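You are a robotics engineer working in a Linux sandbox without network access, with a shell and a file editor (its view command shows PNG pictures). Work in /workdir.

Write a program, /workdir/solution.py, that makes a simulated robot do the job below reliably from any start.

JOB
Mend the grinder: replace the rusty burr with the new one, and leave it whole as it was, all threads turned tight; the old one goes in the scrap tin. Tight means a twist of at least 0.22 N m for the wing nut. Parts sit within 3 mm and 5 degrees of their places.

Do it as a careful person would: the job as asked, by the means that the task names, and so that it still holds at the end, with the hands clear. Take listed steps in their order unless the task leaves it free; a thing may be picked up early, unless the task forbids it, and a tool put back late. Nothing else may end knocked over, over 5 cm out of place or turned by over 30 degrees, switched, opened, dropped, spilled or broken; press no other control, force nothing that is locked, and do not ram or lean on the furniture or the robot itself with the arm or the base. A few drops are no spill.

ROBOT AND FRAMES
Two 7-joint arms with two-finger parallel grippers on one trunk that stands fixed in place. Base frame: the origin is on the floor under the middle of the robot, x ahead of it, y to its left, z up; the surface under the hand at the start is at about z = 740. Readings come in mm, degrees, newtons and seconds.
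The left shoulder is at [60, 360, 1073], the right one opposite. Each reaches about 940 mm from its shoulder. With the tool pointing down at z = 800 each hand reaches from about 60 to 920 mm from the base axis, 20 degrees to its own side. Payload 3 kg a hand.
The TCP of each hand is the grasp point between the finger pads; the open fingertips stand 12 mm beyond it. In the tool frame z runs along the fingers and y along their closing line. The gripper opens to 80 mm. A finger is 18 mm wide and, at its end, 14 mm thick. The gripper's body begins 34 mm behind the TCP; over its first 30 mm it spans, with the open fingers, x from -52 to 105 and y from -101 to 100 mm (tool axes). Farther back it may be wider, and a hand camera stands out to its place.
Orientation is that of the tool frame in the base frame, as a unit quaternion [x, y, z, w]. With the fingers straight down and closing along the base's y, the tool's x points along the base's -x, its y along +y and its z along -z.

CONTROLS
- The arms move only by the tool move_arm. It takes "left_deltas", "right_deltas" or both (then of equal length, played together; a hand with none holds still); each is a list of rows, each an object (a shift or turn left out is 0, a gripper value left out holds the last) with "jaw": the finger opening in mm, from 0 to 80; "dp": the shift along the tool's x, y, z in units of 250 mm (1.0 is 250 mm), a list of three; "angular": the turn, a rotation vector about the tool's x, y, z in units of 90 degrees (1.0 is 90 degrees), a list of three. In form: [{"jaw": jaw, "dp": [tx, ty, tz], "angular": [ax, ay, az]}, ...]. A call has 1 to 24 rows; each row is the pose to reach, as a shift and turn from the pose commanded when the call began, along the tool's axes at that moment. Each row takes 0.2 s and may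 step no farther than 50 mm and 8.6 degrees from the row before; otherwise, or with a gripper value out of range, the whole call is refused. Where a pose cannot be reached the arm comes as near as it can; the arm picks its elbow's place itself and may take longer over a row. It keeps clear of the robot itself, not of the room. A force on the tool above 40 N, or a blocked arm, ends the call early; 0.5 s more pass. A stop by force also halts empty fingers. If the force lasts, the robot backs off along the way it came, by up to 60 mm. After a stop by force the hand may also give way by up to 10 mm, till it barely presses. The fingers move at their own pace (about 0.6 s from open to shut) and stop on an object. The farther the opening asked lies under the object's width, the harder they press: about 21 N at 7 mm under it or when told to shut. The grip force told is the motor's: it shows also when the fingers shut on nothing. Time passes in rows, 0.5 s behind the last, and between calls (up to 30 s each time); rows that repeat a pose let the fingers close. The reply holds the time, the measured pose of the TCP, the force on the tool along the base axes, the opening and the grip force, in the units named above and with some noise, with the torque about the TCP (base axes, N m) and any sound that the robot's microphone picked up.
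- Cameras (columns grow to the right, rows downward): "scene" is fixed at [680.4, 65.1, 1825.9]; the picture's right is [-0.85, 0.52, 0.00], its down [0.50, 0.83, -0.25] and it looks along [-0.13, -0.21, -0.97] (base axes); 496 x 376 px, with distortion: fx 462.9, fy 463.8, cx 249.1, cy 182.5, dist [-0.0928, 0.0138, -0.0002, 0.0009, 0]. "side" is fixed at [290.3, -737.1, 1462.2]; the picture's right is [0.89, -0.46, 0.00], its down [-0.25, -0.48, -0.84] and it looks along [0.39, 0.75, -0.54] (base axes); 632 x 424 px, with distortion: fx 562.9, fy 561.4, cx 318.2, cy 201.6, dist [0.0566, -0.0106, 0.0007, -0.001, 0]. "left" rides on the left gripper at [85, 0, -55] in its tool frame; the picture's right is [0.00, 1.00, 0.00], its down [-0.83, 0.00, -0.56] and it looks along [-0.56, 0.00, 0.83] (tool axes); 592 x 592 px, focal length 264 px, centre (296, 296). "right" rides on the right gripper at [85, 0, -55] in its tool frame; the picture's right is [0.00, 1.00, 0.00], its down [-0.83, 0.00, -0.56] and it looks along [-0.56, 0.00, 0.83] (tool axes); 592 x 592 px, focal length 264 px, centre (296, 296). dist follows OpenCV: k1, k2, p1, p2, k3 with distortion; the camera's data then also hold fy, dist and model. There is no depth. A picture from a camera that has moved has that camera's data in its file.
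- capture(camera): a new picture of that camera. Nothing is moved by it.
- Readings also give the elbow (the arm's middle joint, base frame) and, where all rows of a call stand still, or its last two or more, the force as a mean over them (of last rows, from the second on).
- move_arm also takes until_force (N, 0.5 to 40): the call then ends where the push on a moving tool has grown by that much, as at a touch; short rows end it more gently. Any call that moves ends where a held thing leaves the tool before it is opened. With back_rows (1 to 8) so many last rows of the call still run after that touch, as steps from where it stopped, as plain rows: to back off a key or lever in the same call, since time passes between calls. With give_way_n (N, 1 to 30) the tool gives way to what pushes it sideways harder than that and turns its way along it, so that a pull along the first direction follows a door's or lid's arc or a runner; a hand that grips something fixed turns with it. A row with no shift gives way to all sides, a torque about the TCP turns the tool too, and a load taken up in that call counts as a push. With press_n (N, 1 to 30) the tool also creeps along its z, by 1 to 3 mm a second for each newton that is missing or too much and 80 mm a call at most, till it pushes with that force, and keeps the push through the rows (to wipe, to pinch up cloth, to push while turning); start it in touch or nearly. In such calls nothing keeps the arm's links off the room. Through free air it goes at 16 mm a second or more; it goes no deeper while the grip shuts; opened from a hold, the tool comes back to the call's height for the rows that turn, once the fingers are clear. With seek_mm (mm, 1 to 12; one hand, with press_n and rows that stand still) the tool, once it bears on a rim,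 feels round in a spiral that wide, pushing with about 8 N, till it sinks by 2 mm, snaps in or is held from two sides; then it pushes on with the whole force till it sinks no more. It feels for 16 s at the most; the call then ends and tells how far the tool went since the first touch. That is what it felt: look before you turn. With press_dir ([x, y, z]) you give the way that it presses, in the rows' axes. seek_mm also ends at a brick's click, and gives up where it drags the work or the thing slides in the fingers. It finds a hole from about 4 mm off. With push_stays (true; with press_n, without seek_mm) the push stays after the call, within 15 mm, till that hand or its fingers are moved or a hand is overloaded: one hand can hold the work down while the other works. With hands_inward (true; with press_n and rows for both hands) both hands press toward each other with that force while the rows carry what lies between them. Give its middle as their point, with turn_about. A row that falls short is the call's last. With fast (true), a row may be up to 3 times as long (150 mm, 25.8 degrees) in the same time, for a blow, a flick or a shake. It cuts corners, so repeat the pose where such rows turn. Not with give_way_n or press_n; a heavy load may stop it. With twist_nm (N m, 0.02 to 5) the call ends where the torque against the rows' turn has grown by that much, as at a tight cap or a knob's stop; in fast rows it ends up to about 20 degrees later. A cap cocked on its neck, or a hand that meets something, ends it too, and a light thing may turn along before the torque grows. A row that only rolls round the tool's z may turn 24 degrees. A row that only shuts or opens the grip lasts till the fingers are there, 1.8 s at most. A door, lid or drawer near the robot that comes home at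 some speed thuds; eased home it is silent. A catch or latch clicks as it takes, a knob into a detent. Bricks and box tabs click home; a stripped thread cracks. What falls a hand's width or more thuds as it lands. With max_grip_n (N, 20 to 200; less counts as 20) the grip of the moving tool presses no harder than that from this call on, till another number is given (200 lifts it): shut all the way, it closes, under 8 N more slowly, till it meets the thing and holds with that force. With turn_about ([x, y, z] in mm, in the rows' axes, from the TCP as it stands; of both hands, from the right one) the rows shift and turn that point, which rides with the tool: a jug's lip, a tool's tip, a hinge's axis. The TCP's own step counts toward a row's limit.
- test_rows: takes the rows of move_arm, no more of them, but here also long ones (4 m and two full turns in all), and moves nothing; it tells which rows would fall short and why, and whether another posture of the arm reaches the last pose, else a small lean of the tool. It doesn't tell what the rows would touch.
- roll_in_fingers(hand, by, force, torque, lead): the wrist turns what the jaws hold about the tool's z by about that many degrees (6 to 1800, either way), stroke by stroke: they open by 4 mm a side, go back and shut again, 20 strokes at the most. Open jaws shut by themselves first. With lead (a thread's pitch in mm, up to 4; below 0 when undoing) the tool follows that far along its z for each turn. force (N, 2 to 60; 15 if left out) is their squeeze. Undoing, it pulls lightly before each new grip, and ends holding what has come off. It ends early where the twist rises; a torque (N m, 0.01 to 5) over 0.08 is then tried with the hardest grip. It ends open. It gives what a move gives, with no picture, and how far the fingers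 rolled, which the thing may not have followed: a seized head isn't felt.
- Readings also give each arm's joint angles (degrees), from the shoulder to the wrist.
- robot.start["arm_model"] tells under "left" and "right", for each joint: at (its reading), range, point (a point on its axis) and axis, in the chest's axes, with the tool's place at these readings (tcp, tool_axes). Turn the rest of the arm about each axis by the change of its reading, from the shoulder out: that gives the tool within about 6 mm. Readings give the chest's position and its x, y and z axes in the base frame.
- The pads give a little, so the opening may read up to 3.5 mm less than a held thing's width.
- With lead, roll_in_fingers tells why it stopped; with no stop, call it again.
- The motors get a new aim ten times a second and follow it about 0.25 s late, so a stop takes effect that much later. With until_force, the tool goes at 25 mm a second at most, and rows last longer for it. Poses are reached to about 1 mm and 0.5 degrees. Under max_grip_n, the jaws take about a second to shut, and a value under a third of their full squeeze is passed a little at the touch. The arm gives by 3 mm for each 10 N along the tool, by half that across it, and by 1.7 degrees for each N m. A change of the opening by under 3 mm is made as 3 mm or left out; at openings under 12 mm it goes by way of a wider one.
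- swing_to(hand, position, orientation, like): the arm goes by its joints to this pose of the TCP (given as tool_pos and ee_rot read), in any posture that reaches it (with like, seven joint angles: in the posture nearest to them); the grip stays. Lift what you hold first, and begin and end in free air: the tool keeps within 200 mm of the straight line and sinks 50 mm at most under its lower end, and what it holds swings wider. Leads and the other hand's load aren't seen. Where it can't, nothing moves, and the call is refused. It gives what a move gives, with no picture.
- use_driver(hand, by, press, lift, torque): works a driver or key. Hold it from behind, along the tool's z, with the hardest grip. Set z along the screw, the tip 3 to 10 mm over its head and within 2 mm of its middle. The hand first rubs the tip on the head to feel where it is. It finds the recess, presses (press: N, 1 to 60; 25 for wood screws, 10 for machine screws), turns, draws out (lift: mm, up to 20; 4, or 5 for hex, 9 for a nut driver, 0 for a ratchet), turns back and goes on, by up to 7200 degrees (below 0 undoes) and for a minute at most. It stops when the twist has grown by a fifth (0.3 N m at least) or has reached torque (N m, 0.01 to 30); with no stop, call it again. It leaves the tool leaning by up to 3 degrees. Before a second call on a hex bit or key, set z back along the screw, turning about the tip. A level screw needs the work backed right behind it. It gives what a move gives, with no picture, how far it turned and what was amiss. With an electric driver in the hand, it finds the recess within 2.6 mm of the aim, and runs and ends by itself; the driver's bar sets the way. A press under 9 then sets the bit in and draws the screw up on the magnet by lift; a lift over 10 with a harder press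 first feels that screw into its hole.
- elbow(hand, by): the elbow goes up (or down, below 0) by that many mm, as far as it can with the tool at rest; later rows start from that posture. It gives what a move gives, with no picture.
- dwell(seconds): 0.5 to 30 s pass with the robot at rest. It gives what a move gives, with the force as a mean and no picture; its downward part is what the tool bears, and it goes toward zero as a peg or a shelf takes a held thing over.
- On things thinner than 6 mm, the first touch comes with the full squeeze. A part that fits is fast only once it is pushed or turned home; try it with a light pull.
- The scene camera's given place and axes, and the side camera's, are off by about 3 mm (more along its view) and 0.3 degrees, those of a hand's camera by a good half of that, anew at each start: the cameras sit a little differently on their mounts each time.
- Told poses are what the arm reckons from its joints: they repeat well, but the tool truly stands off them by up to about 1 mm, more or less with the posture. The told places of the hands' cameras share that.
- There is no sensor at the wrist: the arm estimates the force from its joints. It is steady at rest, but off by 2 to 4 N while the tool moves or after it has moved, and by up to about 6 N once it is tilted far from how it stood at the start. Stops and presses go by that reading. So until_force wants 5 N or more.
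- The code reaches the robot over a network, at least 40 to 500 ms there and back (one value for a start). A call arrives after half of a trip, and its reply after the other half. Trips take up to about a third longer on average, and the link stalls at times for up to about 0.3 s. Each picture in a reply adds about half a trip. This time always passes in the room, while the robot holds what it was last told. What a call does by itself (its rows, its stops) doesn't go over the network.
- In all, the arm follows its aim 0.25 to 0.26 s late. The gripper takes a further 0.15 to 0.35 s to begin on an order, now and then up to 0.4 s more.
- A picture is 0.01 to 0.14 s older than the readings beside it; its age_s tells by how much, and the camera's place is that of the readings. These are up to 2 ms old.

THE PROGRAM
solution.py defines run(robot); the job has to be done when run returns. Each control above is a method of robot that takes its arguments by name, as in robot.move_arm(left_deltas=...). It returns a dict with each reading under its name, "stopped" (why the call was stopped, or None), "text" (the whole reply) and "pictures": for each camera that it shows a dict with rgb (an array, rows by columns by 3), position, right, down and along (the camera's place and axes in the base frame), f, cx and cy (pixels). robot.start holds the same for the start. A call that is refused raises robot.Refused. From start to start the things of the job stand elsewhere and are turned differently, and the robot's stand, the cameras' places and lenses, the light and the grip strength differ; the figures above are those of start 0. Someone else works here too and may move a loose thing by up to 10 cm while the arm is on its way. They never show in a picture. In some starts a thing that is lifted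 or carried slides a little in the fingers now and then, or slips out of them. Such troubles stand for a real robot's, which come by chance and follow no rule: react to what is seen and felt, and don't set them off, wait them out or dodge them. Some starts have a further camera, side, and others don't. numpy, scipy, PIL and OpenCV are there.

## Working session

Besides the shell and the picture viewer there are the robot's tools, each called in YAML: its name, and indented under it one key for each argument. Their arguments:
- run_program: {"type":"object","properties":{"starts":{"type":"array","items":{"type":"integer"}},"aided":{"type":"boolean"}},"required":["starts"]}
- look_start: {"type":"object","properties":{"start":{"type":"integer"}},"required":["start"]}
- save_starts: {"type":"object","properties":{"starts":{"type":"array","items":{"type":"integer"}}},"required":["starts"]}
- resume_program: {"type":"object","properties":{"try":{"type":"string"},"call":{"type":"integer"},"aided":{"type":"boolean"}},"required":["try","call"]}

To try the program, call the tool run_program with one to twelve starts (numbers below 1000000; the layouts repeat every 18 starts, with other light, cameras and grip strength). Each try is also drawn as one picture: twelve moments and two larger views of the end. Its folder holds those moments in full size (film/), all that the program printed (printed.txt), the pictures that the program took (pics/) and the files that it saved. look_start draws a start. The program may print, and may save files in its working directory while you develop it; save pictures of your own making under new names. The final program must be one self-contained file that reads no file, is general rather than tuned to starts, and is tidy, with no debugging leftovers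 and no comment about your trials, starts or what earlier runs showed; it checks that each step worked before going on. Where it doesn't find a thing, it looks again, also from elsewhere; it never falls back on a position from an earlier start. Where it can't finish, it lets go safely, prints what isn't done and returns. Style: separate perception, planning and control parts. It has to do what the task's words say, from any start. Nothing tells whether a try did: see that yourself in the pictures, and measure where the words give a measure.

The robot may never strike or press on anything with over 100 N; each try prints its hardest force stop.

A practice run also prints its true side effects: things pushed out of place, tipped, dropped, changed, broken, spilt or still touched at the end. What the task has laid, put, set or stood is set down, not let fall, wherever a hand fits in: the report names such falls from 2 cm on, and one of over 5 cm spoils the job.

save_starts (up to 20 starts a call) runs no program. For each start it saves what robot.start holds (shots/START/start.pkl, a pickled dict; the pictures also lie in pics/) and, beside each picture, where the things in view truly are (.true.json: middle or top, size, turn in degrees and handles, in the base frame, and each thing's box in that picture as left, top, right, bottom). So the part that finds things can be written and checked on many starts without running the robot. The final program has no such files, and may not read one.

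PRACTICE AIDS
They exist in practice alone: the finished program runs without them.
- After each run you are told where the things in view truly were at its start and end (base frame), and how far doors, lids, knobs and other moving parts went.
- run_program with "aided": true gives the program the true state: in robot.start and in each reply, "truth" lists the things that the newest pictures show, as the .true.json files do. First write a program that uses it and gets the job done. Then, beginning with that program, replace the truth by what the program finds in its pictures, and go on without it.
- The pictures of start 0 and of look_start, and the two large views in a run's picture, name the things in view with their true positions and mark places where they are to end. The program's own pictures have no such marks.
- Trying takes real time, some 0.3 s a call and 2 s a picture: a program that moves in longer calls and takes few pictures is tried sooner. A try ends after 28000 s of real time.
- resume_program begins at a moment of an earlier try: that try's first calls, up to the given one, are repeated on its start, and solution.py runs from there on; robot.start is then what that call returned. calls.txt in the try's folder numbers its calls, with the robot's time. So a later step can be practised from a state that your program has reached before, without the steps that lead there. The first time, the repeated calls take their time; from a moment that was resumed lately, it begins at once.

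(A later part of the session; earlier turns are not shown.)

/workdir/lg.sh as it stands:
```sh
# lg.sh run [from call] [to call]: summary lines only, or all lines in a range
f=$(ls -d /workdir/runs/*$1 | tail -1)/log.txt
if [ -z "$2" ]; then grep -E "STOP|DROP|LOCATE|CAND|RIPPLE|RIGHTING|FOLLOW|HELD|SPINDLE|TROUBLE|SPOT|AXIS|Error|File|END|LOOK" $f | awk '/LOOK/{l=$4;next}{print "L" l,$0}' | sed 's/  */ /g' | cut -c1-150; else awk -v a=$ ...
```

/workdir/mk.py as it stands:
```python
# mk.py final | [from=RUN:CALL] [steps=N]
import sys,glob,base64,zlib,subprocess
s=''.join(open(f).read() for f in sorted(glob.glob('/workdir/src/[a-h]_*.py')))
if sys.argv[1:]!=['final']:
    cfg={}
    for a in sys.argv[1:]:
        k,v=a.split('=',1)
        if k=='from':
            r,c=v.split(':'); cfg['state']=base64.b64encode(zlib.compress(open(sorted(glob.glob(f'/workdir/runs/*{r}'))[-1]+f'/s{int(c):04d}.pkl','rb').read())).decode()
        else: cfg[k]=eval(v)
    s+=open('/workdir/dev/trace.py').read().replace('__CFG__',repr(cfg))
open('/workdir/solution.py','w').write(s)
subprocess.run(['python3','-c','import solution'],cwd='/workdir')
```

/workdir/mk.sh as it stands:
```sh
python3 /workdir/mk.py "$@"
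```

run_program:
  starts: [184,173,171,127,120,78,70,97,95,82,133,177]
  aided: true

```text
start 184: the program ran to its end; ended at 1307 s after 548 calls; force stops 0; side effects: none; picture: runs/058_start184/film.png
truly, at the start (base frame, mm): burr middle [696.0, -278.0, 746.0], turned 20.0 degrees; grinder runner middle [720.0, -90.0, 861.0], turned -90.0 degrees; grinder bell middle [720.0, -90.0, 841.0], turned -90.0 degrees; grinder crank middle [720.0, -123.0, 916.0], turned -90.0 degrees; brass bush middle [720.0, -90.0, 909.0], turned -90.0 degrees; wing nut middle [720.0, -90.0, 924.0], turned -90.0 degrees; scrap tin top [600.0, 115.0, 744.0], turned 24.0 degrees
truly, at the end (base frame, mm): burr middle [720.0, -89.0, 811.0], turned 6.0 degrees; grinder runner middle [720.0, -89.0, 861.0], turned -90.0 degrees; grinder bell middle [720.0, -90.0, 841.0], turned -100.0 degrees; grinder crank middle [721.0, -122.0, 916.0], turned -90.0 degrees; brass bush middle [721.0, -89.0, 909.0], turned -91.0 degrees; wing nut middle [720.0, -90.0, 924.0], turned 24.0 degrees; rusty burr middle [598.0, 116.0, 750.0], turned -21.0 degrees; scrap tin top [600.0, 115.0, 744.0], turned 24.0 degrees
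take off the wing nut: the wing nut slipped
fit the runner: the runner slipped
Done: the new burr is fitted, the nut is tight and the rusty burr is in the tin.

start 173: the program ran to its end; ended at 1214 s after 510 calls; force stops 0; side effects: none; picture: runs/058_start173/film.png
truly, at the start (base frame, mm): burr middle [611.0, -137.0, 746.0], turned -69.0 degrees; grinder runner middle [820.0, -140.0, 861.0], turned -90.0 degrees; grinder bell middle [820.0, -140.0, 841.0], turned -90.0 degrees; grinder crank middle [820.0, -173.0, 916.0], turned -90.0 degrees; brass bush middle [820.0, -140.0, 909.0], turned -90.0 degrees; wing nut middle [820.0, -140.0, 924.0], turned -90.0 degrees; scrap tin top [756.0, -2.0, 744.0], turned -169.0 degrees
truly, at the end (base frame, mm): burr middle [820.0, -139.0, 811.0], turned -85.0 degrees; grinder runner middle [820.0, -140.0, 861.0], turned -91.0 degrees; grinder bell middle [821.0, -140.0, 841.0], turned -76.0 degrees; grinder crank middle [819.0, -173.0, 916.0], turned -91.0 degrees; brass bush middle [821.0, -139.0, 909.0], turned -90.0 degrees; wing nut middle [820.0, -140.0, 924.0], turned 22.0 degrees; rusty burr middle [757.0, 0.0, 750.0], turned -79.0 degrees; scrap tin top [756.0, -2.0, 744.0], turned -169.0 degrees; folded teal t-shirt middle [672.0, 756.0, 771.0], turned -89.0 degrees; folded teal t-shirt middle [675.0, 760.0, 750.0], turned -91.0 degrees
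fit the crank: the hand was held up on its way
Done: the new burr is fitted, the nut is tight and the rusty burr is in the tin.
withdraw: the hand was held up on its way

start 171: the program ran to its end; ended at 1370 s after 572 calls; force stops 0; side effects: none; picture: runs/058_start171/film.png
truly, at the start (base frame, mm): burr middle [748.0, 0.0, 746.0], turned -33.0 degrees; grinder runner middle [770.0, -140.0, 861.0], turned -90.0 degrees; grinder bell middle [770.0, -140.0, 841.0], turned -90.0 degrees; grinder crank middle [770.0, -173.0, 916.0], turned -90.0 degrees; brass bush middle [770.0, -140.0, 909.0], turned -90.0 degrees; wing nut middle [770.0, -140.0, 924.0], turned -90.0 degrees; scrap tin top [759.0, 181.0, 744.0], turned -80.0 degrees
truly, at the end (base frame, mm): burr middle [770.0, -141.0, 811.0], turned -50.0 degrees; grinder runner middle [770.0, -139.0, 861.0], turned -90.0 degrees; grinder bell middle [770.0, -140.0, 841.0], turned -101.0 degrees; grinder crank middle [770.0, -172.0, 916.0], turned -90.0 degrees; brass bush middle [771.0, -139.0, 909.0], turned -91.0 degrees; wing nut middle [770.0, -140.0, 924.0], turned 22.0 degrees; rusty burr middle [759.0, 181.0, 750.0], turned -50.0 degrees; scrap tin top [759.0, 181.0, 744.0], turned -80.0 degrees; folded teal t-shirt middle [622.0, 755.0, 771.0], turned -89.0 degrees; folded teal t-shirt middle [625.0, 760.0, 750.0], turned -91.0 degrees
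take off the crank: the crank slipped
take off the crank: there is no room for the hand with the crank as it is held
take off the crank: the crank is not where it was
take off the bell: the bell slipped
Done: the new burr is fitted, the nut is tight and the rusty burr is in the tin.

start 127: the program ran to its end; ended at 1403 s after 515 calls; force stops 0; side effects: none; picture: runs/058_start127/film.png
truly, at the start (base frame, mm): burr middle [673.0, -58.0, 746.0], turned -116.0 degrees; grinder runner middle [720.0, -190.0, 861.0], turned -90.0 degrees; grinder bell middle [720.0, -190.0, 841.0], turned -90.0 degrees; grinder crank middle [720.0, -223.0, 916.0], turned -90.0 degrees; brass bush middle [720.0, -190.0, 909.0], turned -90.0 degrees; wing nut middle [720.0, -190.0, 924.0], turned -90.0 degrees; scrap tin top [660.0, 108.0, 744.0], turned -93.0 degrees; scrap tin middle [660.0, 108.0, 752.0], turned -93.0 degrees
truly, at the end (base frame, mm): burr middle [720.0, -189.0, 811.0], turned -150.0 degrees; grinder runner middle [720.0, -189.0, 861.0], turned -91.0 degrees; grinder bell middle [720.0, -190.0, 841.0], turned -91.0 degrees; grinder crank middle [720.0, -222.0, 916.0], turned -91.0 degrees; brass bush middle [721.0, -190.0, 909.0], turned -91.0 degrees; wing nut middle [720.0, -190.0, 924.0], turned 16.0 degrees; rusty burr middle [661.0, 108.0, 750.0], turned -28.0 degrees; scrap tin top [660.0, 108.0, 744.0], turned -93.0 degrees; folded teal t-shirt middle [572.0, 705.0, 771.0], turned -89.0 degrees; folded teal t-shirt middle [575.0, 709.0, 750.0], turned -91.0 degrees
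take off the runner: the runner slipped
Done: the new burr is fitted, the nut is tight and the rusty burr is in the tin.

start 120: the program ran to its end; ended at 1331 s after 549 calls; force stops 0; side effects: none; picture: runs/058_start120/film.png
truly, at the start (base frame, mm): burr middle [607.0, -71.0, 746.0], turned 165.0 degrees; grinder runner middle [670.0, -190.0, 861.0], turned -90.0 degrees; grinder bell middle [670.0, -190.0, 841.0], turned -90.0 degrees; grinder crank middle [670.0, -223.0, 916.0], turned -90.0 degrees; brass bush middle [670.0, -190.0, 909.0], turned -90.0 degrees; wing nut middle [670.0, -190.0, 924.0], turned -90.0 degrees; scrap tin top [775.0, 82.0, 744.0], turned -65.0 degrees
truly, at the end (base frame, mm): burr middle [670.0, -191.0, 811.0], turned 135.0 degrees; grinder runner middle [670.0, -190.0, 861.0], turned -90.0 degrees; grinder bell middle [669.0, -190.0, 841.0], turned -87.0 degrees; grinder crank middle [670.0, -223.0, 916.0], turned -91.0 degrees; brass bush middle [671.0, -190.0, 909.0], turned -91.0 degrees; wing nut middle [670.0, -190.0, 924.0], turned 22.0 degrees; rusty burr middle [775.0, 81.0, 750.0], turned -35.0 degrees; scrap tin top [775.0, 82.0, 744.0], turned -65.0 degrees; folded teal t-shirt middle [522.0, 705.0, 771.0], turned -89.0 degrees; folded teal t-shirt middle [525.0, 709.0, 750.0], turned -91.0 degrees
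put the rusty burr in the tin: the scrap tin is not where it was
fit the bell: the bell slipped
Done: the new burr is fitted, the nut is tight and the rusty burr is in the tin.

start 78: the program ran to its end; ended at 1279 s after 527 calls; force stops 0; side effects: none; picture: runs/058_start78/film.png
truly, at the start (base frame, mm): burr middle [532.0, -215.0, 746.0], turned 25.0 degrees; grinder runner middle [670.0, -190.0, 861.0], turned -90.0 degrees; grinder bell middle [670.0, -190.0, 841.0], turned -90.0 degrees; grinder crank middle [670.0, -223.0, 916.0], turned -90.0 degrees; brass bush middle [670.0, -190.0, 909.0], turned -90.0 degrees; wing nut middle [670.0, -190.0, 924.0], turned -90.0 degrees; scrap tin top [776.0, 107.0, 744.0], turned -89.0 degrees; scrap tin middle [776.0, 107.0, 752.0], turned -89.0 degrees
truly, at the end (base frame, mm): burr middle [670.0, -189.0, 811.0], turned 32.0 degrees; grinder runner middle [670.0, -189.0, 861.0], turned -90.0 degrees; grinder bell middle [671.0, -190.0, 841.0], turned -91.0 degrees; grinder crank middle [670.0, -222.0, 916.0], turned -90.0 degrees; brass bush middle [671.0, -189.0, 909.0], turned -91.0 degrees; wing nut middle [670.0, -190.0, 924.0], turned 21.0 degrees; rusty burr middle [777.0, 108.0, 750.0], turned -59.0 degrees; scrap tin top [776.0, 107.0, 744.0], turned -89.0 degrees; folded teal t-shirt middle [522.0, 705.0, 771.0], turned -89.0 degrees; folded teal t-shirt middle [525.0, 710.0, 750.0], turned -91.0 degrees
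fit the new burr: the new burr had shifted
Done: the new burr is fitted, the nut is tight and the rusty burr is in the tin.

start 70: the program ran to its end; ended at 1298 s after 554 calls; force stops 0; side effects: none; picture: runs/058_start70/film.png
truly, at the start (base frame, mm): burr middle [515.0, -106.0, 746.0], turned 60.0 degrees; grinder runner middle [670.0, -240.0, 861.0], turned -90.0 degrees; grinder bell middle [670.0, -240.0, 841.0], turned -90.0 degrees; grinder crank middle [670.0, -273.0, 916.0], turned -90.0 degrees; brass bush middle [670.0, -240.0, 909.0], turned -90.0 degrees; wing nut middle [670.0, -240.0, 924.0], turned -90.0 degrees; scrap tin top [642.0, -86.0, 744.0], turned 80.0 degrees; scrap tin middle [642.0, -86.0, 752.0], turned 80.0 degrees
truly, at the end (base frame, mm): burr middle [671.0, -240.0, 811.0], turned 90.0 degrees; grinder runner middle [671.0, -240.0, 861.0], turned -90.0 degrees; grinder bell middle [669.0, -241.0, 841.0], turned -88.0 degrees; grinder crank middle [671.0, -273.0, 916.0], turned -90.0 degrees; brass bush middle [671.0, -239.0, 909.0], turned -91.0 degrees; wing nut middle [670.0, -240.0, 924.0], turned 12.0 degrees; rusty burr middle [643.0, -84.0, 750.0], turned -100.0 degrees; scrap tin top [642.0, -86.0, 744.0], turned 80.0 degrees; folded teal t-shirt middle [522.0, 655.0, 771.0], turned -89.0 degrees
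screw the wing nut tight: the wing nut slipped
Done: the new burr is fitted, the nut is tight and the rusty burr is in the tin.

start 97: the program ran to its end; ended at 1449 s after 581 calls; force stops 0; side effects: none; picture: runs/058_start97/film.png
truly, at the start (base frame, mm): burr middle [567.0, -90.0, 746.0], turned 137.0 degrees; grinder runner middle [720.0, -190.0, 861.0], turned -90.0 degrees; grinder bell middle [720.0, -190.0, 841.0], turned -90.0 degrees; grinder crank middle [720.0, -223.0, 916.0], turned -90.0 degrees; brass bush middle [720.0, -190.0, 909.0], turned -90.0 degrees; wing nut middle [720.0, -190.0, 924.0], turned -90.0 degrees; scrap tin top [677.0, 141.0, 744.0], turned -94.0 degrees; scrap tin middle [677.0, 141.0, 752.0], turned -94.0 degrees
truly, at the end (base frame, mm): burr middle [721.0, -190.0, 811.0], turned 76.0 degrees; grinder runner middle [721.0, -190.0, 861.0], turned 0.0 degrees; grinder bell middle [721.0, -190.0, 841.0], turned -100.0 degrees; grinder crank middle [721.0, -223.0, 916.0], turned -90.0 degrees; brass bush middle [721.0, -189.0, 909.0], turned -90.0 degrees; wing nut middle [720.0, -190.0, 924.0], turned 14.0 degrees; rusty burr middle [676.0, 140.0, 750.0], turned -64.0 degrees; scrap tin top [677.0, 141.0, 744.0], turned -94.0 degrees; folded teal t-shirt middle [572.0, 705.0, 771.0], turned -89.0 degrees; folded teal t-shirt middle [575.0, 709.0, 750.0], turned -91.0 degrees
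fit the new burr: the new burr slipped
fit the runner: the runner slipped
fit the bell: the bell slipped
Done: the new burr is fitted, the nut is tight and the rusty burr is in the tin.

start 95: the program ran to its end; ended at 1416 s after 570 calls; force stops 0; side effects: none; picture: runs/058_start95/film.png
truly, at the start (base frame, mm): burr middle [787.0, -152.0, 746.0], turned 124.0 degrees; grinder runner middle [670.0, -140.0, 861.0], turned -90.0 degrees; grinder bell middle [670.0, -140.0, 841.0], turned -90.0 degrees; grinder crank middle [670.0, -173.0, 916.0], turned -90.0 degrees; brass bush middle [670.0, -140.0, 909.0], turned -90.0 degrees; wing nut middle [670.0, -140.0, 924.0], turned -90.0 degrees; scrap tin top [746.0, 172.0, 744.0], turned -128.0 degrees; scrap tin middle [746.0, 172.0, 752.0], turned -128.0 degrees
truly, at the end (base frame, mm): burr middle [670.0, -140.0, 811.0], turned 120.0 degrees; grinder runner middle [669.0, -140.0, 861.0], turned -90.0 degrees; grinder bell middle [670.0, -139.0, 841.0], turned -84.0 degrees; grinder crank middle [670.0, -172.0, 916.0], turned -90.0 degrees; brass bush middle [671.0, -140.0, 909.0], turned -91.0 degrees; wing nut middle [670.0, -140.0, 924.0], turned -155.0 degrees; rusty burr middle [747.0, 172.0, 750.0], turned 4.0 degrees; scrap tin top [746.0, 172.0, 744.0], turned -128.0 degrees; folded teal t-shirt middle [522.0, 755.0, 771.0], turned -89.0 degrees; folded teal t-shirt middle [525.0, 759.0, 750.0], turned -91.0 degrees
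screw the wing nut tight: the wing nut slipped
screw the wing nut tight: the wing nut slipped
Done: the new burr is fitted, the nut is tight and the rusty burr is in the tin.

start 82: the program ran to its end; ended at 1437 s after 541 calls; force stops 0; side effects: none; picture: runs/058_start82/film.png
truly, at the start (base frame, mm): burr middle [806.0, -142.0, 746.0], turned -36.0 degrees; grinder runner middle [720.0, -190.0, 861.0], turned -90.0 degrees; grinder bell middle [720.0, -190.0, 841.0], turned -90.0 degrees; grinder crank middle [720.0, -223.0, 916.0], turned -90.0 degrees; brass bush middle [720.0, -190.0, 909.0], turned -90.0 degrees; wing nut middle [720.0, -190.0, 924.0], turned -90.0 degrees; scrap tin top [755.0, 93.0, 744.0], turned -80.0 degrees
truly, at the end (base frame, mm): burr middle [720.0, -189.0, 811.0], turned 159.0 degrees; grinder runner middle [720.0, -190.0, 861.0], turned -91.0 degrees; grinder bell middle [721.0, -190.0, 841.0], turned -101.0 degrees; grinder crank middle [720.0, -223.0, 916.0], turned -91.0 degrees; brass bush middle [721.0, -190.0, 909.0], turned -92.0 degrees; wing nut middle [720.0, -190.0, 924.0], turned -178.0 degrees; rusty burr middle [755.0, 93.0, 750.0], turned -50.0 degrees; scrap tin top [755.0, 93.0, 744.0], turned -80.0 degrees; folded teal t-shirt middle [572.0, 705.0, 771.0], turned -89.0 degrees; folded teal t-shirt middle [575.0, 709.0, 750.0], turned -91.0 degrees
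fit the runner: the runner slipped
Done: the new burr is fitted, the nut is tight and the rusty burr is in the tin.

start 133: the program ran to its end; ended at 1556 s after 622 calls; force stops 0; side effects: none; picture: runs/058_start133/film.png
truly, at the start (base frame, mm): burr middle [567.0, -90.0, 746.0], turned 137.0 degrees; grinder runner middle [720.0, -190.0, 861.0], turned -90.0 degrees; grinder bell middle [720.0, -190.0, 841.0], turned -90.0 degrees; grinder crank middle [720.0, -223.0, 916.0], turned -90.0 degrees; brass bush middle [720.0, -190.0, 909.0], turned -90.0 degrees; wing nut middle [720.0, -190.0, 924.0], turned -90.0 degrees; scrap tin top [677.0, 141.0, 744.0], turned -94.0 degrees; scrap tin middle [677.0, 141.0, 752.0], turned -94.0 degrees
truly, at the end (base frame, mm): burr middle [721.0, -189.0, 811.0], turned 60.0 degrees; grinder runner middle [720.0, -189.0, 861.0], turned 180.0 degrees; grinder bell middle [720.0, -189.0, 841.0], turned -102.0 degrees; grinder crank middle [720.0, -222.0, 916.0], turned -91.0 degrees; brass bush middle [721.0, -189.0, 909.0], turned -92.0 degrees; wing nut middle [720.0, -190.0, 924.0], turned 19.0 degrees; rusty burr middle [677.0, 140.0, 750.0], turned -49.0 degrees; scrap tin top [677.0, 141.0, 744.0], turned -94.0 degrees; folded teal t-shirt middle [572.0, 705.0, 771.0], turned -89.0 degrees; folded teal t-shirt middle [575.0, 710.0, 750.0], turned -91.0 degrees
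take off the bush: the bush slipped
take off the crank: the crank slipped
take off the crank: the crank slipped
take off the runner: the runner slipped
take off the runner: the runner had shifted
screw the wing nut tight: the wing nut slipped
Done: the new burr is fitted, the nut is tight and the rusty burr is in the tin.

start 177: the program ran to its end; ended at 1818 s after 622 calls; force stops 0; side effects: none; picture: runs/058_start177/film.png
truly, at the start (base frame, mm): burr middle [651.0, -131.0, 746.0], turned 151.0 degrees; grinder runner middle [720.0, 10.0, 861.0], turned -90.0 degrees; grinder bell middle [720.0, 10.0, 841.0], turned -90.0 degrees; grinder crank middle [720.0, -23.0, 916.0], turned -90.0 degrees; brass bush middle [720.0, 10.0, 909.0], turned -90.0 degrees; wing nut middle [720.0, 10.0, 924.0], turned -90.0 degrees; scrap tin top [645.0, 279.0, 744.0], turned -102.0 degrees
truly, at the end (base frame, mm): burr middle [721.0, 11.0, 811.0], turned 92.0 degrees; grinder runner middle [720.0, 11.0, 861.0], turned -90.0 degrees; grinder bell middle [721.0, 10.0, 841.0], turned -97.0 degrees; grinder crank middle [720.0, -22.0, 916.0], turned -91.0 degrees; brass bush middle [721.0, 11.0, 909.0], turned -125.0 degrees; wing nut middle [720.0, 10.0, 924.0], turned 31.0 degrees; rusty burr middle [645.0, 281.0, 750.0], turned 17.0 degrees; scrap tin top [645.0, 279.0, 744.0], turned -102.0 degrees
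take off the wing nut: the wing nut slipped
take off the crank: the crank slipped
take off the runner: the runner slipped
fit the bell: the bell slipped
fit the bush: the bush slipped
fit the bush: the bush had shifted
Done: the new burr is fitted, the nut is tight and the rusty burr is in the tin.
```

```bash
cd /workdir && grep LOW runs/058_start184/log.txt | cut -c1-170 | head -50; cat runs/058_start*/log.txt | grep LOW | sed -E 's/.* ([0-9.]+)s was.*/\1/' | sort -n | tail -5; grep -E "STOP|TROUBLE" runs/058_start173/log.txt | grep -v -E "tighten|feel" | cut -c1-250
```

```text
c7 12s   FOLLOW crank True 0.76 [721.8 -91.2 893.2] y-90.3 t0.0 err [ 1.6 -0.9  1.7] tyaw -90 ttilt 1
c14 49s   FOLLOW crank True 0.68 [720.5 -90.5 893.3] y-90.0 t0.0 err [ 0.5 -0.2  1.8] tyaw -90 ttilt 1
c14 49s   FOLLOW wing nut True 0.71 [720.5 -90.3 913.7] y-89.8 t0.0 err [ 0.5 -0.3  0.6] tyaw -90 ttilt 0
c17 65s   FOLLOW wing nut True 0.75 [720.6 -90.5 913.3] y-90.1 t0.0 err [ 0.6 -0.5  0.2] tyaw -90 ttilt 0
c63 174s   LOW lay.look_from.travel 0.9s was 988 99x7 97x6 93x4 91x3 93x14 87x8
c76 214s   FOLLOW wing nut True 0.74 [ 572.5 -258.1  740.4] y152.2 t0.0 err [ 0.5 -0.1  0.3] tyaw 152 ttilt 0
c78 217s   FOLLOW wing nut True 0.69 [ 572.5 -257.9  739.8] y152.2 t0.0 err [ 0.5  0.1 -0.3] tyaw 152 ttilt 0
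c84 232s   LOW lay.look_from.travel 0.0s was 868 87x2
c93 246s   FOLLOW wing nut True 0.68 [ 569.3 -260.3  740.4] y-29.9 t0.0 err [ 0.3 -0.3  0.3] tyaw 150 ttilt 0
c96 252s   FOLLOW bush True 0.68 [719.9 -90.  906.8] y-90.0 t3.3 err [-0.1 -0.3  0.8] tyaw -90 ttilt 5
c105 268s   LOW lay.look_from.travel 0.2s was 960 96x5 92x4 88x1 86x3
c116 287s   FOLLOW bush True 0.64 [490.2 -40.7 740.5] y74.9 t0.0 err [1.2 0.4 0.5] tyaw -105 ttilt 0
c120 298s   FOLLOW crank True 0.73 [720.1 -90.5 893.2] y-90.0 t3.4 err [-0.  -0.6  0.8] tyaw -90 ttilt 5
c126 312s   LOW lay.look_from.travel 1.1s was 959 96x7 94x1 92x3 90x6 88x2 86x28
c137 337s   FOLLOW crank True 0.64 [ 610.1 -472.8  739.5] y90.0 t0.0 err [ 0.1 -0.1  0. ] tyaw 90 ttilt 0
c140 345s   FOLLOW bell True 0.78 [720.6 -90.3 800.6] y-84.7 t0.0 err [ 0.6 -0.3  0.6] tyaw -90 ttilt 0
c147 362s   LOW lay.look_from.travel 0.3s was 1019 102x6 94x4 92x5
c155 378s   FOLLOW bell True 0.71 [ 490.4 -140.5  740.2] y146.7 t0.0 err [ 0.4 -0.5  0.2] tyaw -35 ttilt 0
c158 386s   FOLLOW runner True 0.69 [720.6 -89.7 817.9] y-90.3 t0.0 err [ 0.6 -0.7  0.9] tyaw -90 ttilt 0
c169 407s   LOW lay.look_from.travel 0.5s was 1036 104x5 94x15
c181 430s   FOLLOW runner True 0.73 [ 750.2 -460.1  740.1] y30.4 t0.0 err [ 0.2 -0.1  0.1] tyaw -150 ttilt 0
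c184 457s   FOLLOW rusty burr True 0.75 [720.3 -90.5 805. ] y-90.0 t0.0 err [ 0.3 -0.5  0.5] tyaw -90 ttilt 0
c196 480s   LOW lay.look_from.travel 0.2s was 959 96x6 94x5 90x5
c199 487s   FOLLOW bell True 0.76 [ 491.  -140.8  740.2] y148.1 t0.0 err [ 1.  -0.8  0.2] tyaw -35 ttilt 0
c204 496s   FOLLOW rusty burr True 0.88 [ 491.6 -140.6  822.3] y148.3 t0.0 err [-0.4 -0.6  0.8] tyaw -32 ttilt 0
c207 504s   FOLLOW rusty burr True 0.84 [ 492.2 -139.9  821.9] y148.3 t0.0 err [0.2 0.1 0.4] tyaw -32 ttilt 0
c209 506s   FOLLOW rusty burr True 0.82 [ 492.2 -140.   821.9] y148.3 t0.0 err [0.2 0.  0.4] tyaw -32 ttilt 0
c216 521s   LOW lay.look_from.travel 0.1s was 907 91x1 90x2 88x8 87x3 86x2
c218 526s   FOLLOW scrap tin True 0.27 [599.6 116.4 739.7] y24.0 t0.0 
c225 540s   FOLLOW rusty burr True 0.83 [599.  116.5 744.4] y84.1 t0.0 err [1.  0.5 0.9] tyaw -21 ttilt 0
c228 551s   FOLLOW new burr True 0.77 [ 697.  -278.4  740.9] y0.0 t0.0 err [ 1.  -0.4  1.4] tyaw 20 ttilt 0
c230 553s   FOLLOW new burr True 0.78 [ 697.2 -278.4  740.6] y-0.0 t0.0 err [ 1.2 -0.4  1.1] tyaw 20 ttilt 0
c237 568s   LOW lay.look_from.travel 0.0s was 865 86x13 87x1
c240 574s   FOLLOW bell True 0.78 [ 491.  -139.9  740.1] y148.1 t0.0 err [1.  0.1 0.1] tyaw -35 ttilt 0
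c246 584s   FOLLOW new burr True 0.89 [ 491.6 -139.7  821.9] y88.1 t0.0 err [0.6 0.3 0.4] tyaw 64 ttilt 0
c249 592s   FOLLOW new burr True 0.87 [ 491.4 -140.1  822.4] y88.1 t0.0 err [ 0.4 -0.1  0.9] tyaw 64 ttilt 0
c251 593s   FOLLOW new burr True 0.82 [ 491.2 -140.   822.4] y88.0 t0.0 err [ 0.2 -0.   0.9] tyaw 64 ttilt 0
c257 607s   LOW line_up.look_from.travel 0.1s was 960 92x3 90x1 94x5 96x7
c276 646s   FOLLOW new burr True 0.83 [720.4 -89.5 805.1] y90.0 t0.0 err [ 0.4 -0.5  0.6] tyaw 6 ttilt 0
c279 653s   FOLLOW runner True 0.72 [ 750.5 -460.2  739.5] y30.7 t0.0 err [ 0.5 -0.2 -0.5] tyaw -150 ttilt 0
c281 655s   FOLLOW runner True 0.67 [ 750.5 -459.9  739.3] y30.1 t0.0 err [ 0.5  0.1 -0.7] tyaw -150 ttilt 0
c291 675s   LOW line_up.look_from.travel 0.4s was 1037 94x16 104x4
c301 710s   FOLLOW runner True 0.73 [ 751.1 -460.3  739.7] y29.8 t0.0 err [ 1.1 -0.3 -0.3] tyaw -150 ttilt 0
c303 712s   FOLLOW runner True 0.69 [ 751.1 -460.1  739.6] y29.6 t0.0 err [ 1.1 -0.1 -0.4] tyaw -150 ttilt 0
c308 727s   LOW line_up.look_from.travel 0.4s was 1036 94x16 104x4
c324 762s   FOLLOW runner True 0.72 [721.1 -90.1 817.7] y89.6 t0.0 err [ 1.1 -0.1  0.7] tyaw -90 ttilt 0
c327 770s   FOLLOW bell True 0.85 [ 490.9 -140.6  740.4] y152.1 t0.0 err [-0.1 -0.6  0.4] tyaw -35 ttilt 0
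c329 772s   FOLLOW bell True 0.74 [ 490.8 -140.6  740.3] y152.3 t0.0 err [-0.2 -0.6  0.3] tyaw -35 ttilt 0
c335 786s   LOW line_up.look_from.travel 0.3s was 1020 92x5 94x4 102x8
c354 827s   FOLLOW bell True 0.74 [720.3 -91.  800.5] y93.0 t0.0 err [ 0.3 -1.   0.5] tyaw -100 ttilt 0
1.2
1.3
1.5
1.6
1.9
c329 739s TROUBLE the hand was held up on its way
c509 1212s TROUBLE the hand was held up on its way
```

```bash
cd /workdir && cat sl.py; sed -n 1,200p dev/trace.py | cut -c1-220
```

```text
import glob,re,numpy as np
rows=[]
for f in sorted(glob.glob('runs/0[2345]*_start*/log.txt')):
    L=open(f).read().split('\n')
    for i,l in enumerate(L):
        if 'STOP' in l and 'held thing left' in l:
            st=l.split('STOP')[1].split()[0]; p=np.array(eval('['+l.split('[')[1].split(']')[0]+']'))
            nm=next((re.search(r'TROUBLE the (.*) slipped',x) for x in L[i:i+4] if 'TROUBLE' in x),None)
            if not nm: continue
            for x in L[i:i+150]:
                m=re.search(r'(FOLLOW|ONSPINDLE|ONBELL LOCATE) %s True.*?\[(.*?)\]'%nm[1],x)
                if m:
                    q=np.array([float(v) for v in m[2].split()]); 
                    left=p[1]<-580 and abs(p[0]-620)<8
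                    if not left: rows.append((nm[1],st.split('.')[-1],p[2],np.hypot(*(q-p)[:2]),q[2]))
                    break
print(len(rows))
for lo,hi in ((0,790),(790,830),(830,880),(880,930),(930,1200)):
    r=[x for x in rows if lo<=x[2]<hi]
    d=np.array([x[3] for x in r]); 
    print(lo,hi,len(r),np.sort(d).round().astype(int).tolist())
import collections
print(collections.Counter(x[1] for x in rows))
for x in sorted(rows,key=lambda x:-x[3])[:10]: print(x[0],x[1],round(x[2]),round(x[3]))


# ---------------- development tracing (not part of the final program) ----------------
_CFG = __CFG__
import pickle as _pk, sys as _sys, time as _time, traceback as _tb
np.set_printoptions(suppress=True, precision=1, linewidth=250)
_L = dict(n=0, calls=0, t=0, truth={}, f=None, job=None)
def _log(*a):
    if _L['f'] is None: _L['f'] = open('log.txt', 'w')
    print('c%d %.0fs' % (_L['calls'], _L['t']), *a, file=_L['f'], flush=True)
def _stack():
    f, out = _sys._getframe(2), []
    while f:
        if isinstance(f.f_locals.get('self'), Job) and f.f_code.co_name not in ('run', 'persist') and f.f_code.co_name[0] not in '_<': out.append(f.f_code.co_name)
        f = f.f_back
    return '.'.join(out[::-1][-3:])
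class _Robot:
    def __init__(s, r): s.r, s.start, s.Refused = r, r.start, r.Refused
    def __getattr__(s, name):
        def call(**k):
            rep = getattr(s.r, name)(**k); _L['calls'] += 1; _L['t'] = rep.get('time', _L['t']); _L['rep'] = rep
            if name == 'move_arm' and rep['stopped'] and 'as was asked' not in rep['stopped']: _log('  STOP', _stack(), rep.get('right_tool_pos'), rep['stopped'][:150], [l for l in rep['text'].split('\n') if 'sound' in l
            if name == 'capture':
                _L['truth'] = {t['name']: t for t in rep.get('truth') or []}
            return rep
        return call
_NAMES = {'rusty burr': 'rusty burr', 'new burr': 'burr', 'runner': 'grinder runner', 'bell': 'grinder bell', 'crank': 'grinder crank', 'bush': 'brass bush', 'wing nut': 'wing nut'}
def _err(thing, pose):
    t = _L['truth'].get(_NAMES.get(thing.name))
    if not t or pose is None: return ''
    return 'err %s tyaw %.0f ttilt %s' % (carry(pose, thing.shape.middle) - t['centre'], t['yaw'], t['tilt'])
def _p(T): return 'None' if T is None else '%s y%.1f t%.1f' % (T[:3, 3], yaw_of(T), tilt_of(T))
def _wrap(owner, name, after):
    f = getattr(owner, name) if owner else globals()[name]
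    def g(*a, **k):
        r = f(*a, **k); after(r, *a, **k); return r
    setattr(owner, name, g) if owner else globals().__setitem__(name, g)
def _a_play(r, h, poses, jaw=None, **k):
    rep = _L['rep']
    extra = [l for l in rep['text'].split('\n') if not l.startswith(('time', 'left', 'right', 'chest', 'stops so far')) and l != rep['stopped']]
    _log(' ', _stack(), h.side[0], h.tool[:3, 3], 'y%.0f l%.0f' % (h.arm.yaw(h.tool), 180 - tilt_of(h.tool)), 'e', (h.tool - poses[-1])[:3, 3], 'gap', h.gap, 'F', np.array(rep[h.side + '_ft_force']), 'Tz', h.twist,
         'J%s' % ','.join('%.0f' % a for a in h.joints), k or '', (rep['stopped'] or '').replace('the force on the tool changed by as much as was asked','FORCE').replace('(right hand): ','')[11:100], str(extra)[:200] if 
_wrap(Hand, 'play', _a_play)
def _a_look(v, h):
    _L['n'] += 1; v.n = _L['n']; w = _L['job'].world
    pic = dict(v.picture); pic['png'] = cv2.imencode('.png', pic.pop('rgb'))[1]
    _pk.dump(dict(pic=pic, tag=_stack(), tool=h.tool, gap=h.gap, mount=v.mount, part=h.part and h.part.name, held=h.held, truth=list(_L['truth'].values()), axis=w.axis, table=w.table,
                  poses={t.name: t.pose for t in w.things}), open('v%03d.pkl' % v.n, 'wb'))
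    _log('  LOOK', v.n)
_wrap(Hand, 'look', _a_look)
_wrap(None, 'refine', lambda r, *a, **k: _L.setdefault('sup', []).append(round(float(r[1]), 2)))
_wrap(World, 'follow', lambda r, w, t, v: _log('  FOLLOW', t.name, r, _L['sup'][-1], _p(t.pose), _err(t, t.pose)))
_wrap(World, 'spot', lambda r, w, t, *a, **k: _log('  SPOT', t.name, _L['sup'][-3:], _p(r), _err(t, r)))
_wrap(World, 'locate', lambda r, w, t, v, p: _log('  LOCATE', t.name, '%.2f' % r[1], p[:2].round(), _p(r[0]), _err(t, r[0])))
_wrap(World, 'on_bell', lambda r, w, t, v: _log('  ONBELL LOCATE', t.name, r, _L['sup'][-1], _p(t.pose), _err(t, t.pose)))
_wrap(World, 'on_spindle', lambda r, w, t, v: r and _log('  ONSPINDLE', t.name, r, _p(t.pose), _err(t, t.pose)))
_wrap(World, 'candidates', lambda r, w, t, v, p, *a: t.lost_at is not None and _log('  CAND', t.name, len(p), ['%.2f %s t%.0f' % (s, carry(q, t.shape.middle)[:2].round(), tilt_of(q)) for s, q in r[:2]], _tru(t)))
_wrap(View, 'ripple', lambda r, *a: _log('  RIPPLE %.3f' % r))
_wrap(Planner, 'righting', lambda r, pl, t, hs: _log('  RIGHTING', t.name, r and (r[0].side, r[1].width, 'l%.0f' % (180 - tilt_of(r[2])), inverse(r[1].tool)[:3, 3].round())))
def _tru(thing):
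    t = _L['truth'].get(_NAMES.get(thing.name)); return t and 'truth %s t%s' % (np.round(t['centre']), t['tilt'])
_wrap(World, 'sight_spindle', lambda r, w, v: _log('  SPINDLE', _L['sup'][-1], (w.spindle.pose - w.axis)[:3, 3].round(2).tolist()))
_wrap(World, 'measure_grinder', lambda r, w, v: _log('  AXIS', _p(w.axis), _err(w.nut, w.nut.pose)))
def _a_hold(r, j, v):
    h = j.hand; d = h.held @ h.grip.tool
    _log('  HELD', h.part.name, _L['sup'][-2:], d[:3, 3], rotation_vector(d), _err(h.part, h.tool @ h.held))
_wrap(Job, 'check_hold', _a_hold)
_kl = Planner.kept_low
def _my_kl(pl, arm, poses, *a):
    t0 = _time.process_time(); r = _kl(pl, arm, poses, *a)
    _log('  LOW', _stack(), '%.1fs' % (_time.process_time() - t0), 'was %.0f' % max(p[2, 3] for p in poses), ' '.join('%dx%d' % (k, len(list(g))) for k, g in itertools.groupby(round(p[2, 3] / 10) for p in r))); return r
Planner.kept_low = _my_kl
_persist = Job.persist
def _my_persist(j, name, step):
    def traced():
        _log('STEP', name); _L['step'] = name
        _pk.dump(dict(poses={t.name: (t.pose, t.lost_at) for t in j.world.things}, axis=j.world.axis, table=j.world.table, bare=np.packbits(j.world.bare), step=name, threaded=j.threaded, side=j.hand.side,
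                      hands=[(h.mounts, h.part and h.part.name, h.held, h.grip and tuple(h.grip), h.aim) for h in j.hands]), open('s%04d.pkl' % _L['calls'], 'wb'))
        try: return step()
        except (Retry, Failed) as e:
            _log('TROUBLE', e)
            if 'not to be found' in str(e): raise Failed('dev stop')
            raise
        except Exception: _log(_tb.format_exc()); raise
    return _persist(j, name, traced)
Job.persist = _my_persist
def run(robot):
    _L['job'] = job = Job(_Robot(robot)); t0 = _time.process_time()
    if _CFG.get('state'):
        import base64, zlib
        S = _pk.loads(zlib.decompress(base64.b64decode(_CFG['state']))); w = job.world; by = {t.name: t for t in w.things}
        for n, (a, b) in S['poses'].items(): by[n].pose, by[n].lost_at = a, b
        w.axis, w.table, w.bare = S['axis'], S['table'], np.unpackbits(S['bare']).reshape(w.CELLS) > 0; job.threaded = S['threaded']; job.hand = getattr(job, S['side'])
        for h, (m, p, held, grip, aim) in zip(job.hands, S['hands']): h.mounts, h.part, h.held, h.grip, h.aim = m, by.get(p), held, grip and Grip(*grip), aim
        steps = job.steps(); i = [n for n, _ in steps].index(S['step']); job.steps = lambda: steps[i:i + _CFG.get('steps', 99)]
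    elif _CFG.get('steps'):
        steps = job.steps(); job.steps = lambda: steps[:_CFG['steps']]
    if _CFG.get('exp'): return exec(_CFG['exp'], {**globals(), 'job': job, 'w': job.world})
    try: job.run()
    except Exception: _log(_tb.format_exc()); print(_tb.format_exc()[-400:])
    _log('END cpu %.0f' % (_time.process_time() - t0))
```

```bash
cd /workdir && sh lg.sh 058_start173 326 331; echo; sh lg.sh 058_start173 506 512; sed -i "s#runs/0\[2345\]\*_start#runs/058_start#" sl.py && python3 sl.py; sed -i "s#runs/058_start#runs/0[2345]*_start#" sl.py
```

```text
c326 736s fit.release r [ 819.9 -141.1 903.7] y75 l45 e [-1. 0.3 -5.7] gap 75.4 F [-1.3 0.3 -0.3] Tz -0.16 J-24,61,48,80,4,36,-78 {'until_force': 15} 
c327 736s LOOK 50
c327 736s FOLLOW bell True 0.71 [ 820.5 -140.3 800.4] y70.6 t0.0 err [-0.5 -0.3 0.4] tyaw -76 ttilt 0
c327 736s STEP fit the crank
c329 739s approach.look_from.travel r [ 819.9 -141.2 954.1] y75 l45 e [-1. 0.2 -6.1] gap 75.4 F [ 0.2 -0.1 0.7] Tz 0.07 J-24,56,50,81,4,39,-76 
c329 739s TROUBLE the hand was held up on its way
c329 739s STEP fit the crank
c330 741s approach.look_from.travel r [ 819.7 -141.1 960.4] y75 l45 e [-0.2 0.1 -0. ] gap 75.4 F [ 1.8 1.8 -0.3] Tz 0.1 J-25,56,50,81,4,39,-75 {'until_force': 15} 
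c331 760s approach.look_from.travel r [539.3 -11.8 823.1] y105 l0 e [ 0.3 -0.1 0.4] gap 44.4 F [-1. -0.3 1. ] Tz 0.16 J2,35,34,116,-32,37,-48 {'until_force': 15} 

c506 1200s grinder_views.look_from.travel r [ 819.8 -139.8 964. ] y119 l0 e [-0.6 0.1 -0.2] gap 80.0 F [ 0.7 1.1 -0.6] Tz -0.02 J6,60,24,45,-21,79,-97 
c507 1200s LOOK 77
c507 1200s FOLLOW bell True 0.78 [ 821. -139.9 801.9] y70.3 t0.0 err [-0. 0.1 1.9] tyaw -76 ttilt 0
c507 1200s FOLLOW crank True 0.68 [ 820.3 -140. 893.7] y-91.2 t0.0 err [0.6 0.3 2.2] tyaw -91 ttilt 1
c507 1200s FOLLOW bush True 0.73 [ 821.2 -139.2 906.6] y88.5 t0.0 err [ 0.2 -0.1 1.6] tyaw -90 ttilt 0
c507 1200s FOLLOW wing nut True 0.71 [ 820.4 -139.7 914.1] y-157.9 t0.0 err [0.4 0.3 1. ] tyaw 22 ttilt 0
c507 1200s STEP set down what is held
c507 1200s STEP let go
c507 1200s STEP withdraw
c509 1212s rest.travel r [ 614.6 -591.6 1082.5] y-0 l0 e [-5.6 2.4 -0.6] gap 80.0 F [ 0.4 0.5 -0.4] Tz -0.07 J-25,9,3,106,-0,66,-22 
c509 1212s TROUBLE the hand was held up on its way
c509 1212s STEP withdraw
c510 1214s rest.travel r [ 620.2 -594. 1083.2] y-0 l0 e [-0. -0. 0.1] gap 80.0 F [ 0.8 0.2 -0.4] Tz 0.02 J-25,10,3,104,-1,66,-22 {'until_force': 15} 
c510 1214s END cpu 135
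23
0 790 3 [0, 2, 10]
790 830 1 [1]
830 880 10 [1, 1, 2, 4, 5, 20, 40, 53, 65, 65]
880 930 4 [1, 31, 68, 157]
930 1200 5 [0, 1, 28, 29, 130]
Counter({'travel': 12, 'take': 10, 'lay': 1})
crank travel 882 157
runner travel 937 130
runner take 899 68
wing nut travel 848 65
crank travel 858 65
wing nut travel 867 53
crank travel 858 40
bell travel 918 31
runner travel 936 29
runner travel 935 28
```

View /workdir/runs/058_start177/film.png

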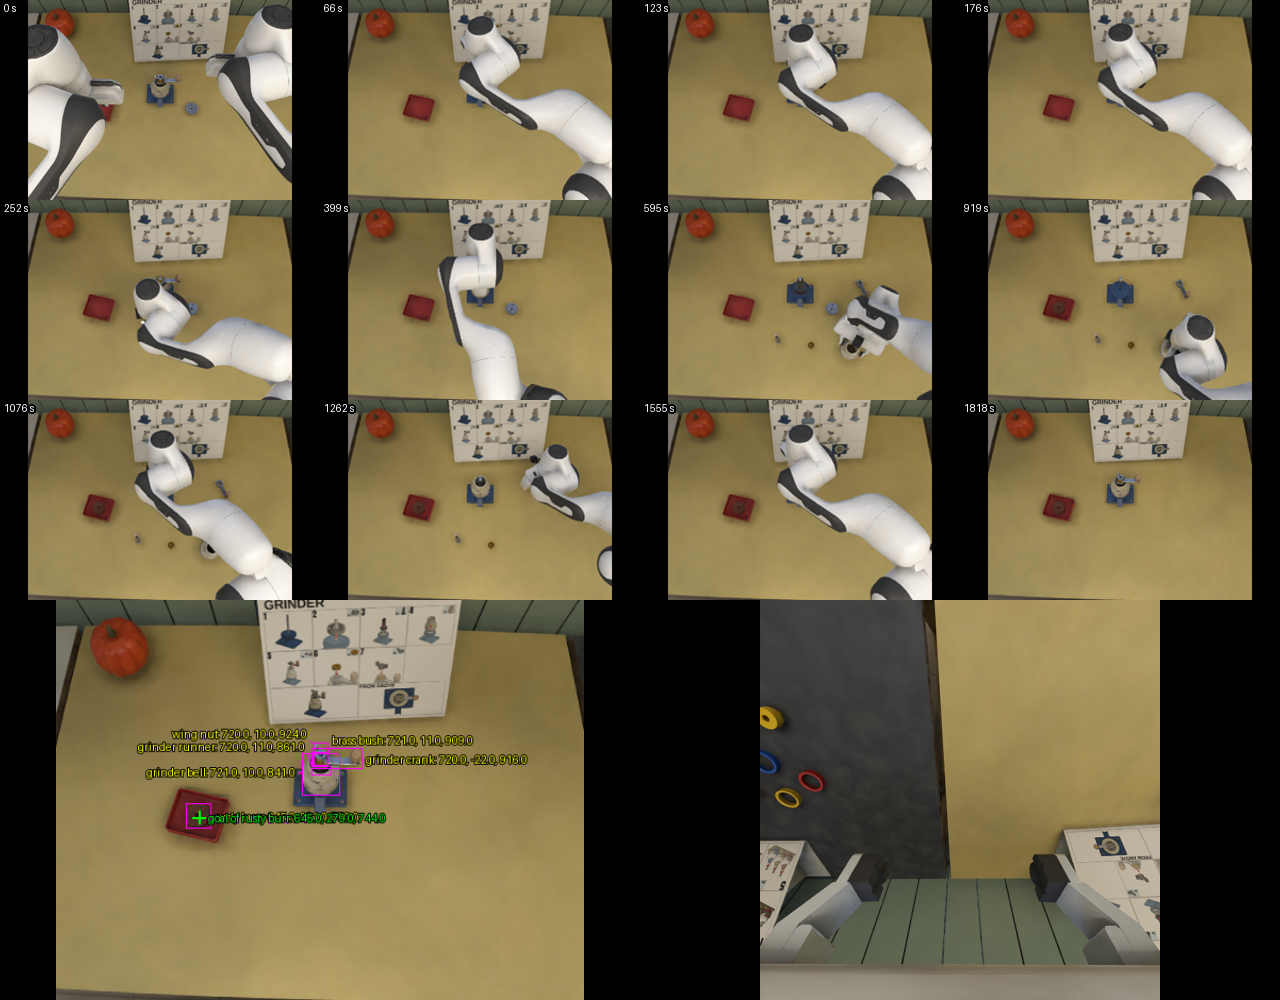

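```bash
cd /workdir && sh mk.sh final && cp solution.py solution_059.py && rm -rf src_bak8 && cp -r src src_bak8 && awk 'length>120' solution.py | wc -l && grep -n -E "open\(|pickle|truth|_CFG|_log" solution.py; python3 -m pyflakes solution.py 2>&1 | head; wc -l solution.py
```

```text
0
python3.13: No module named pyflakes
1952 solution.py
```

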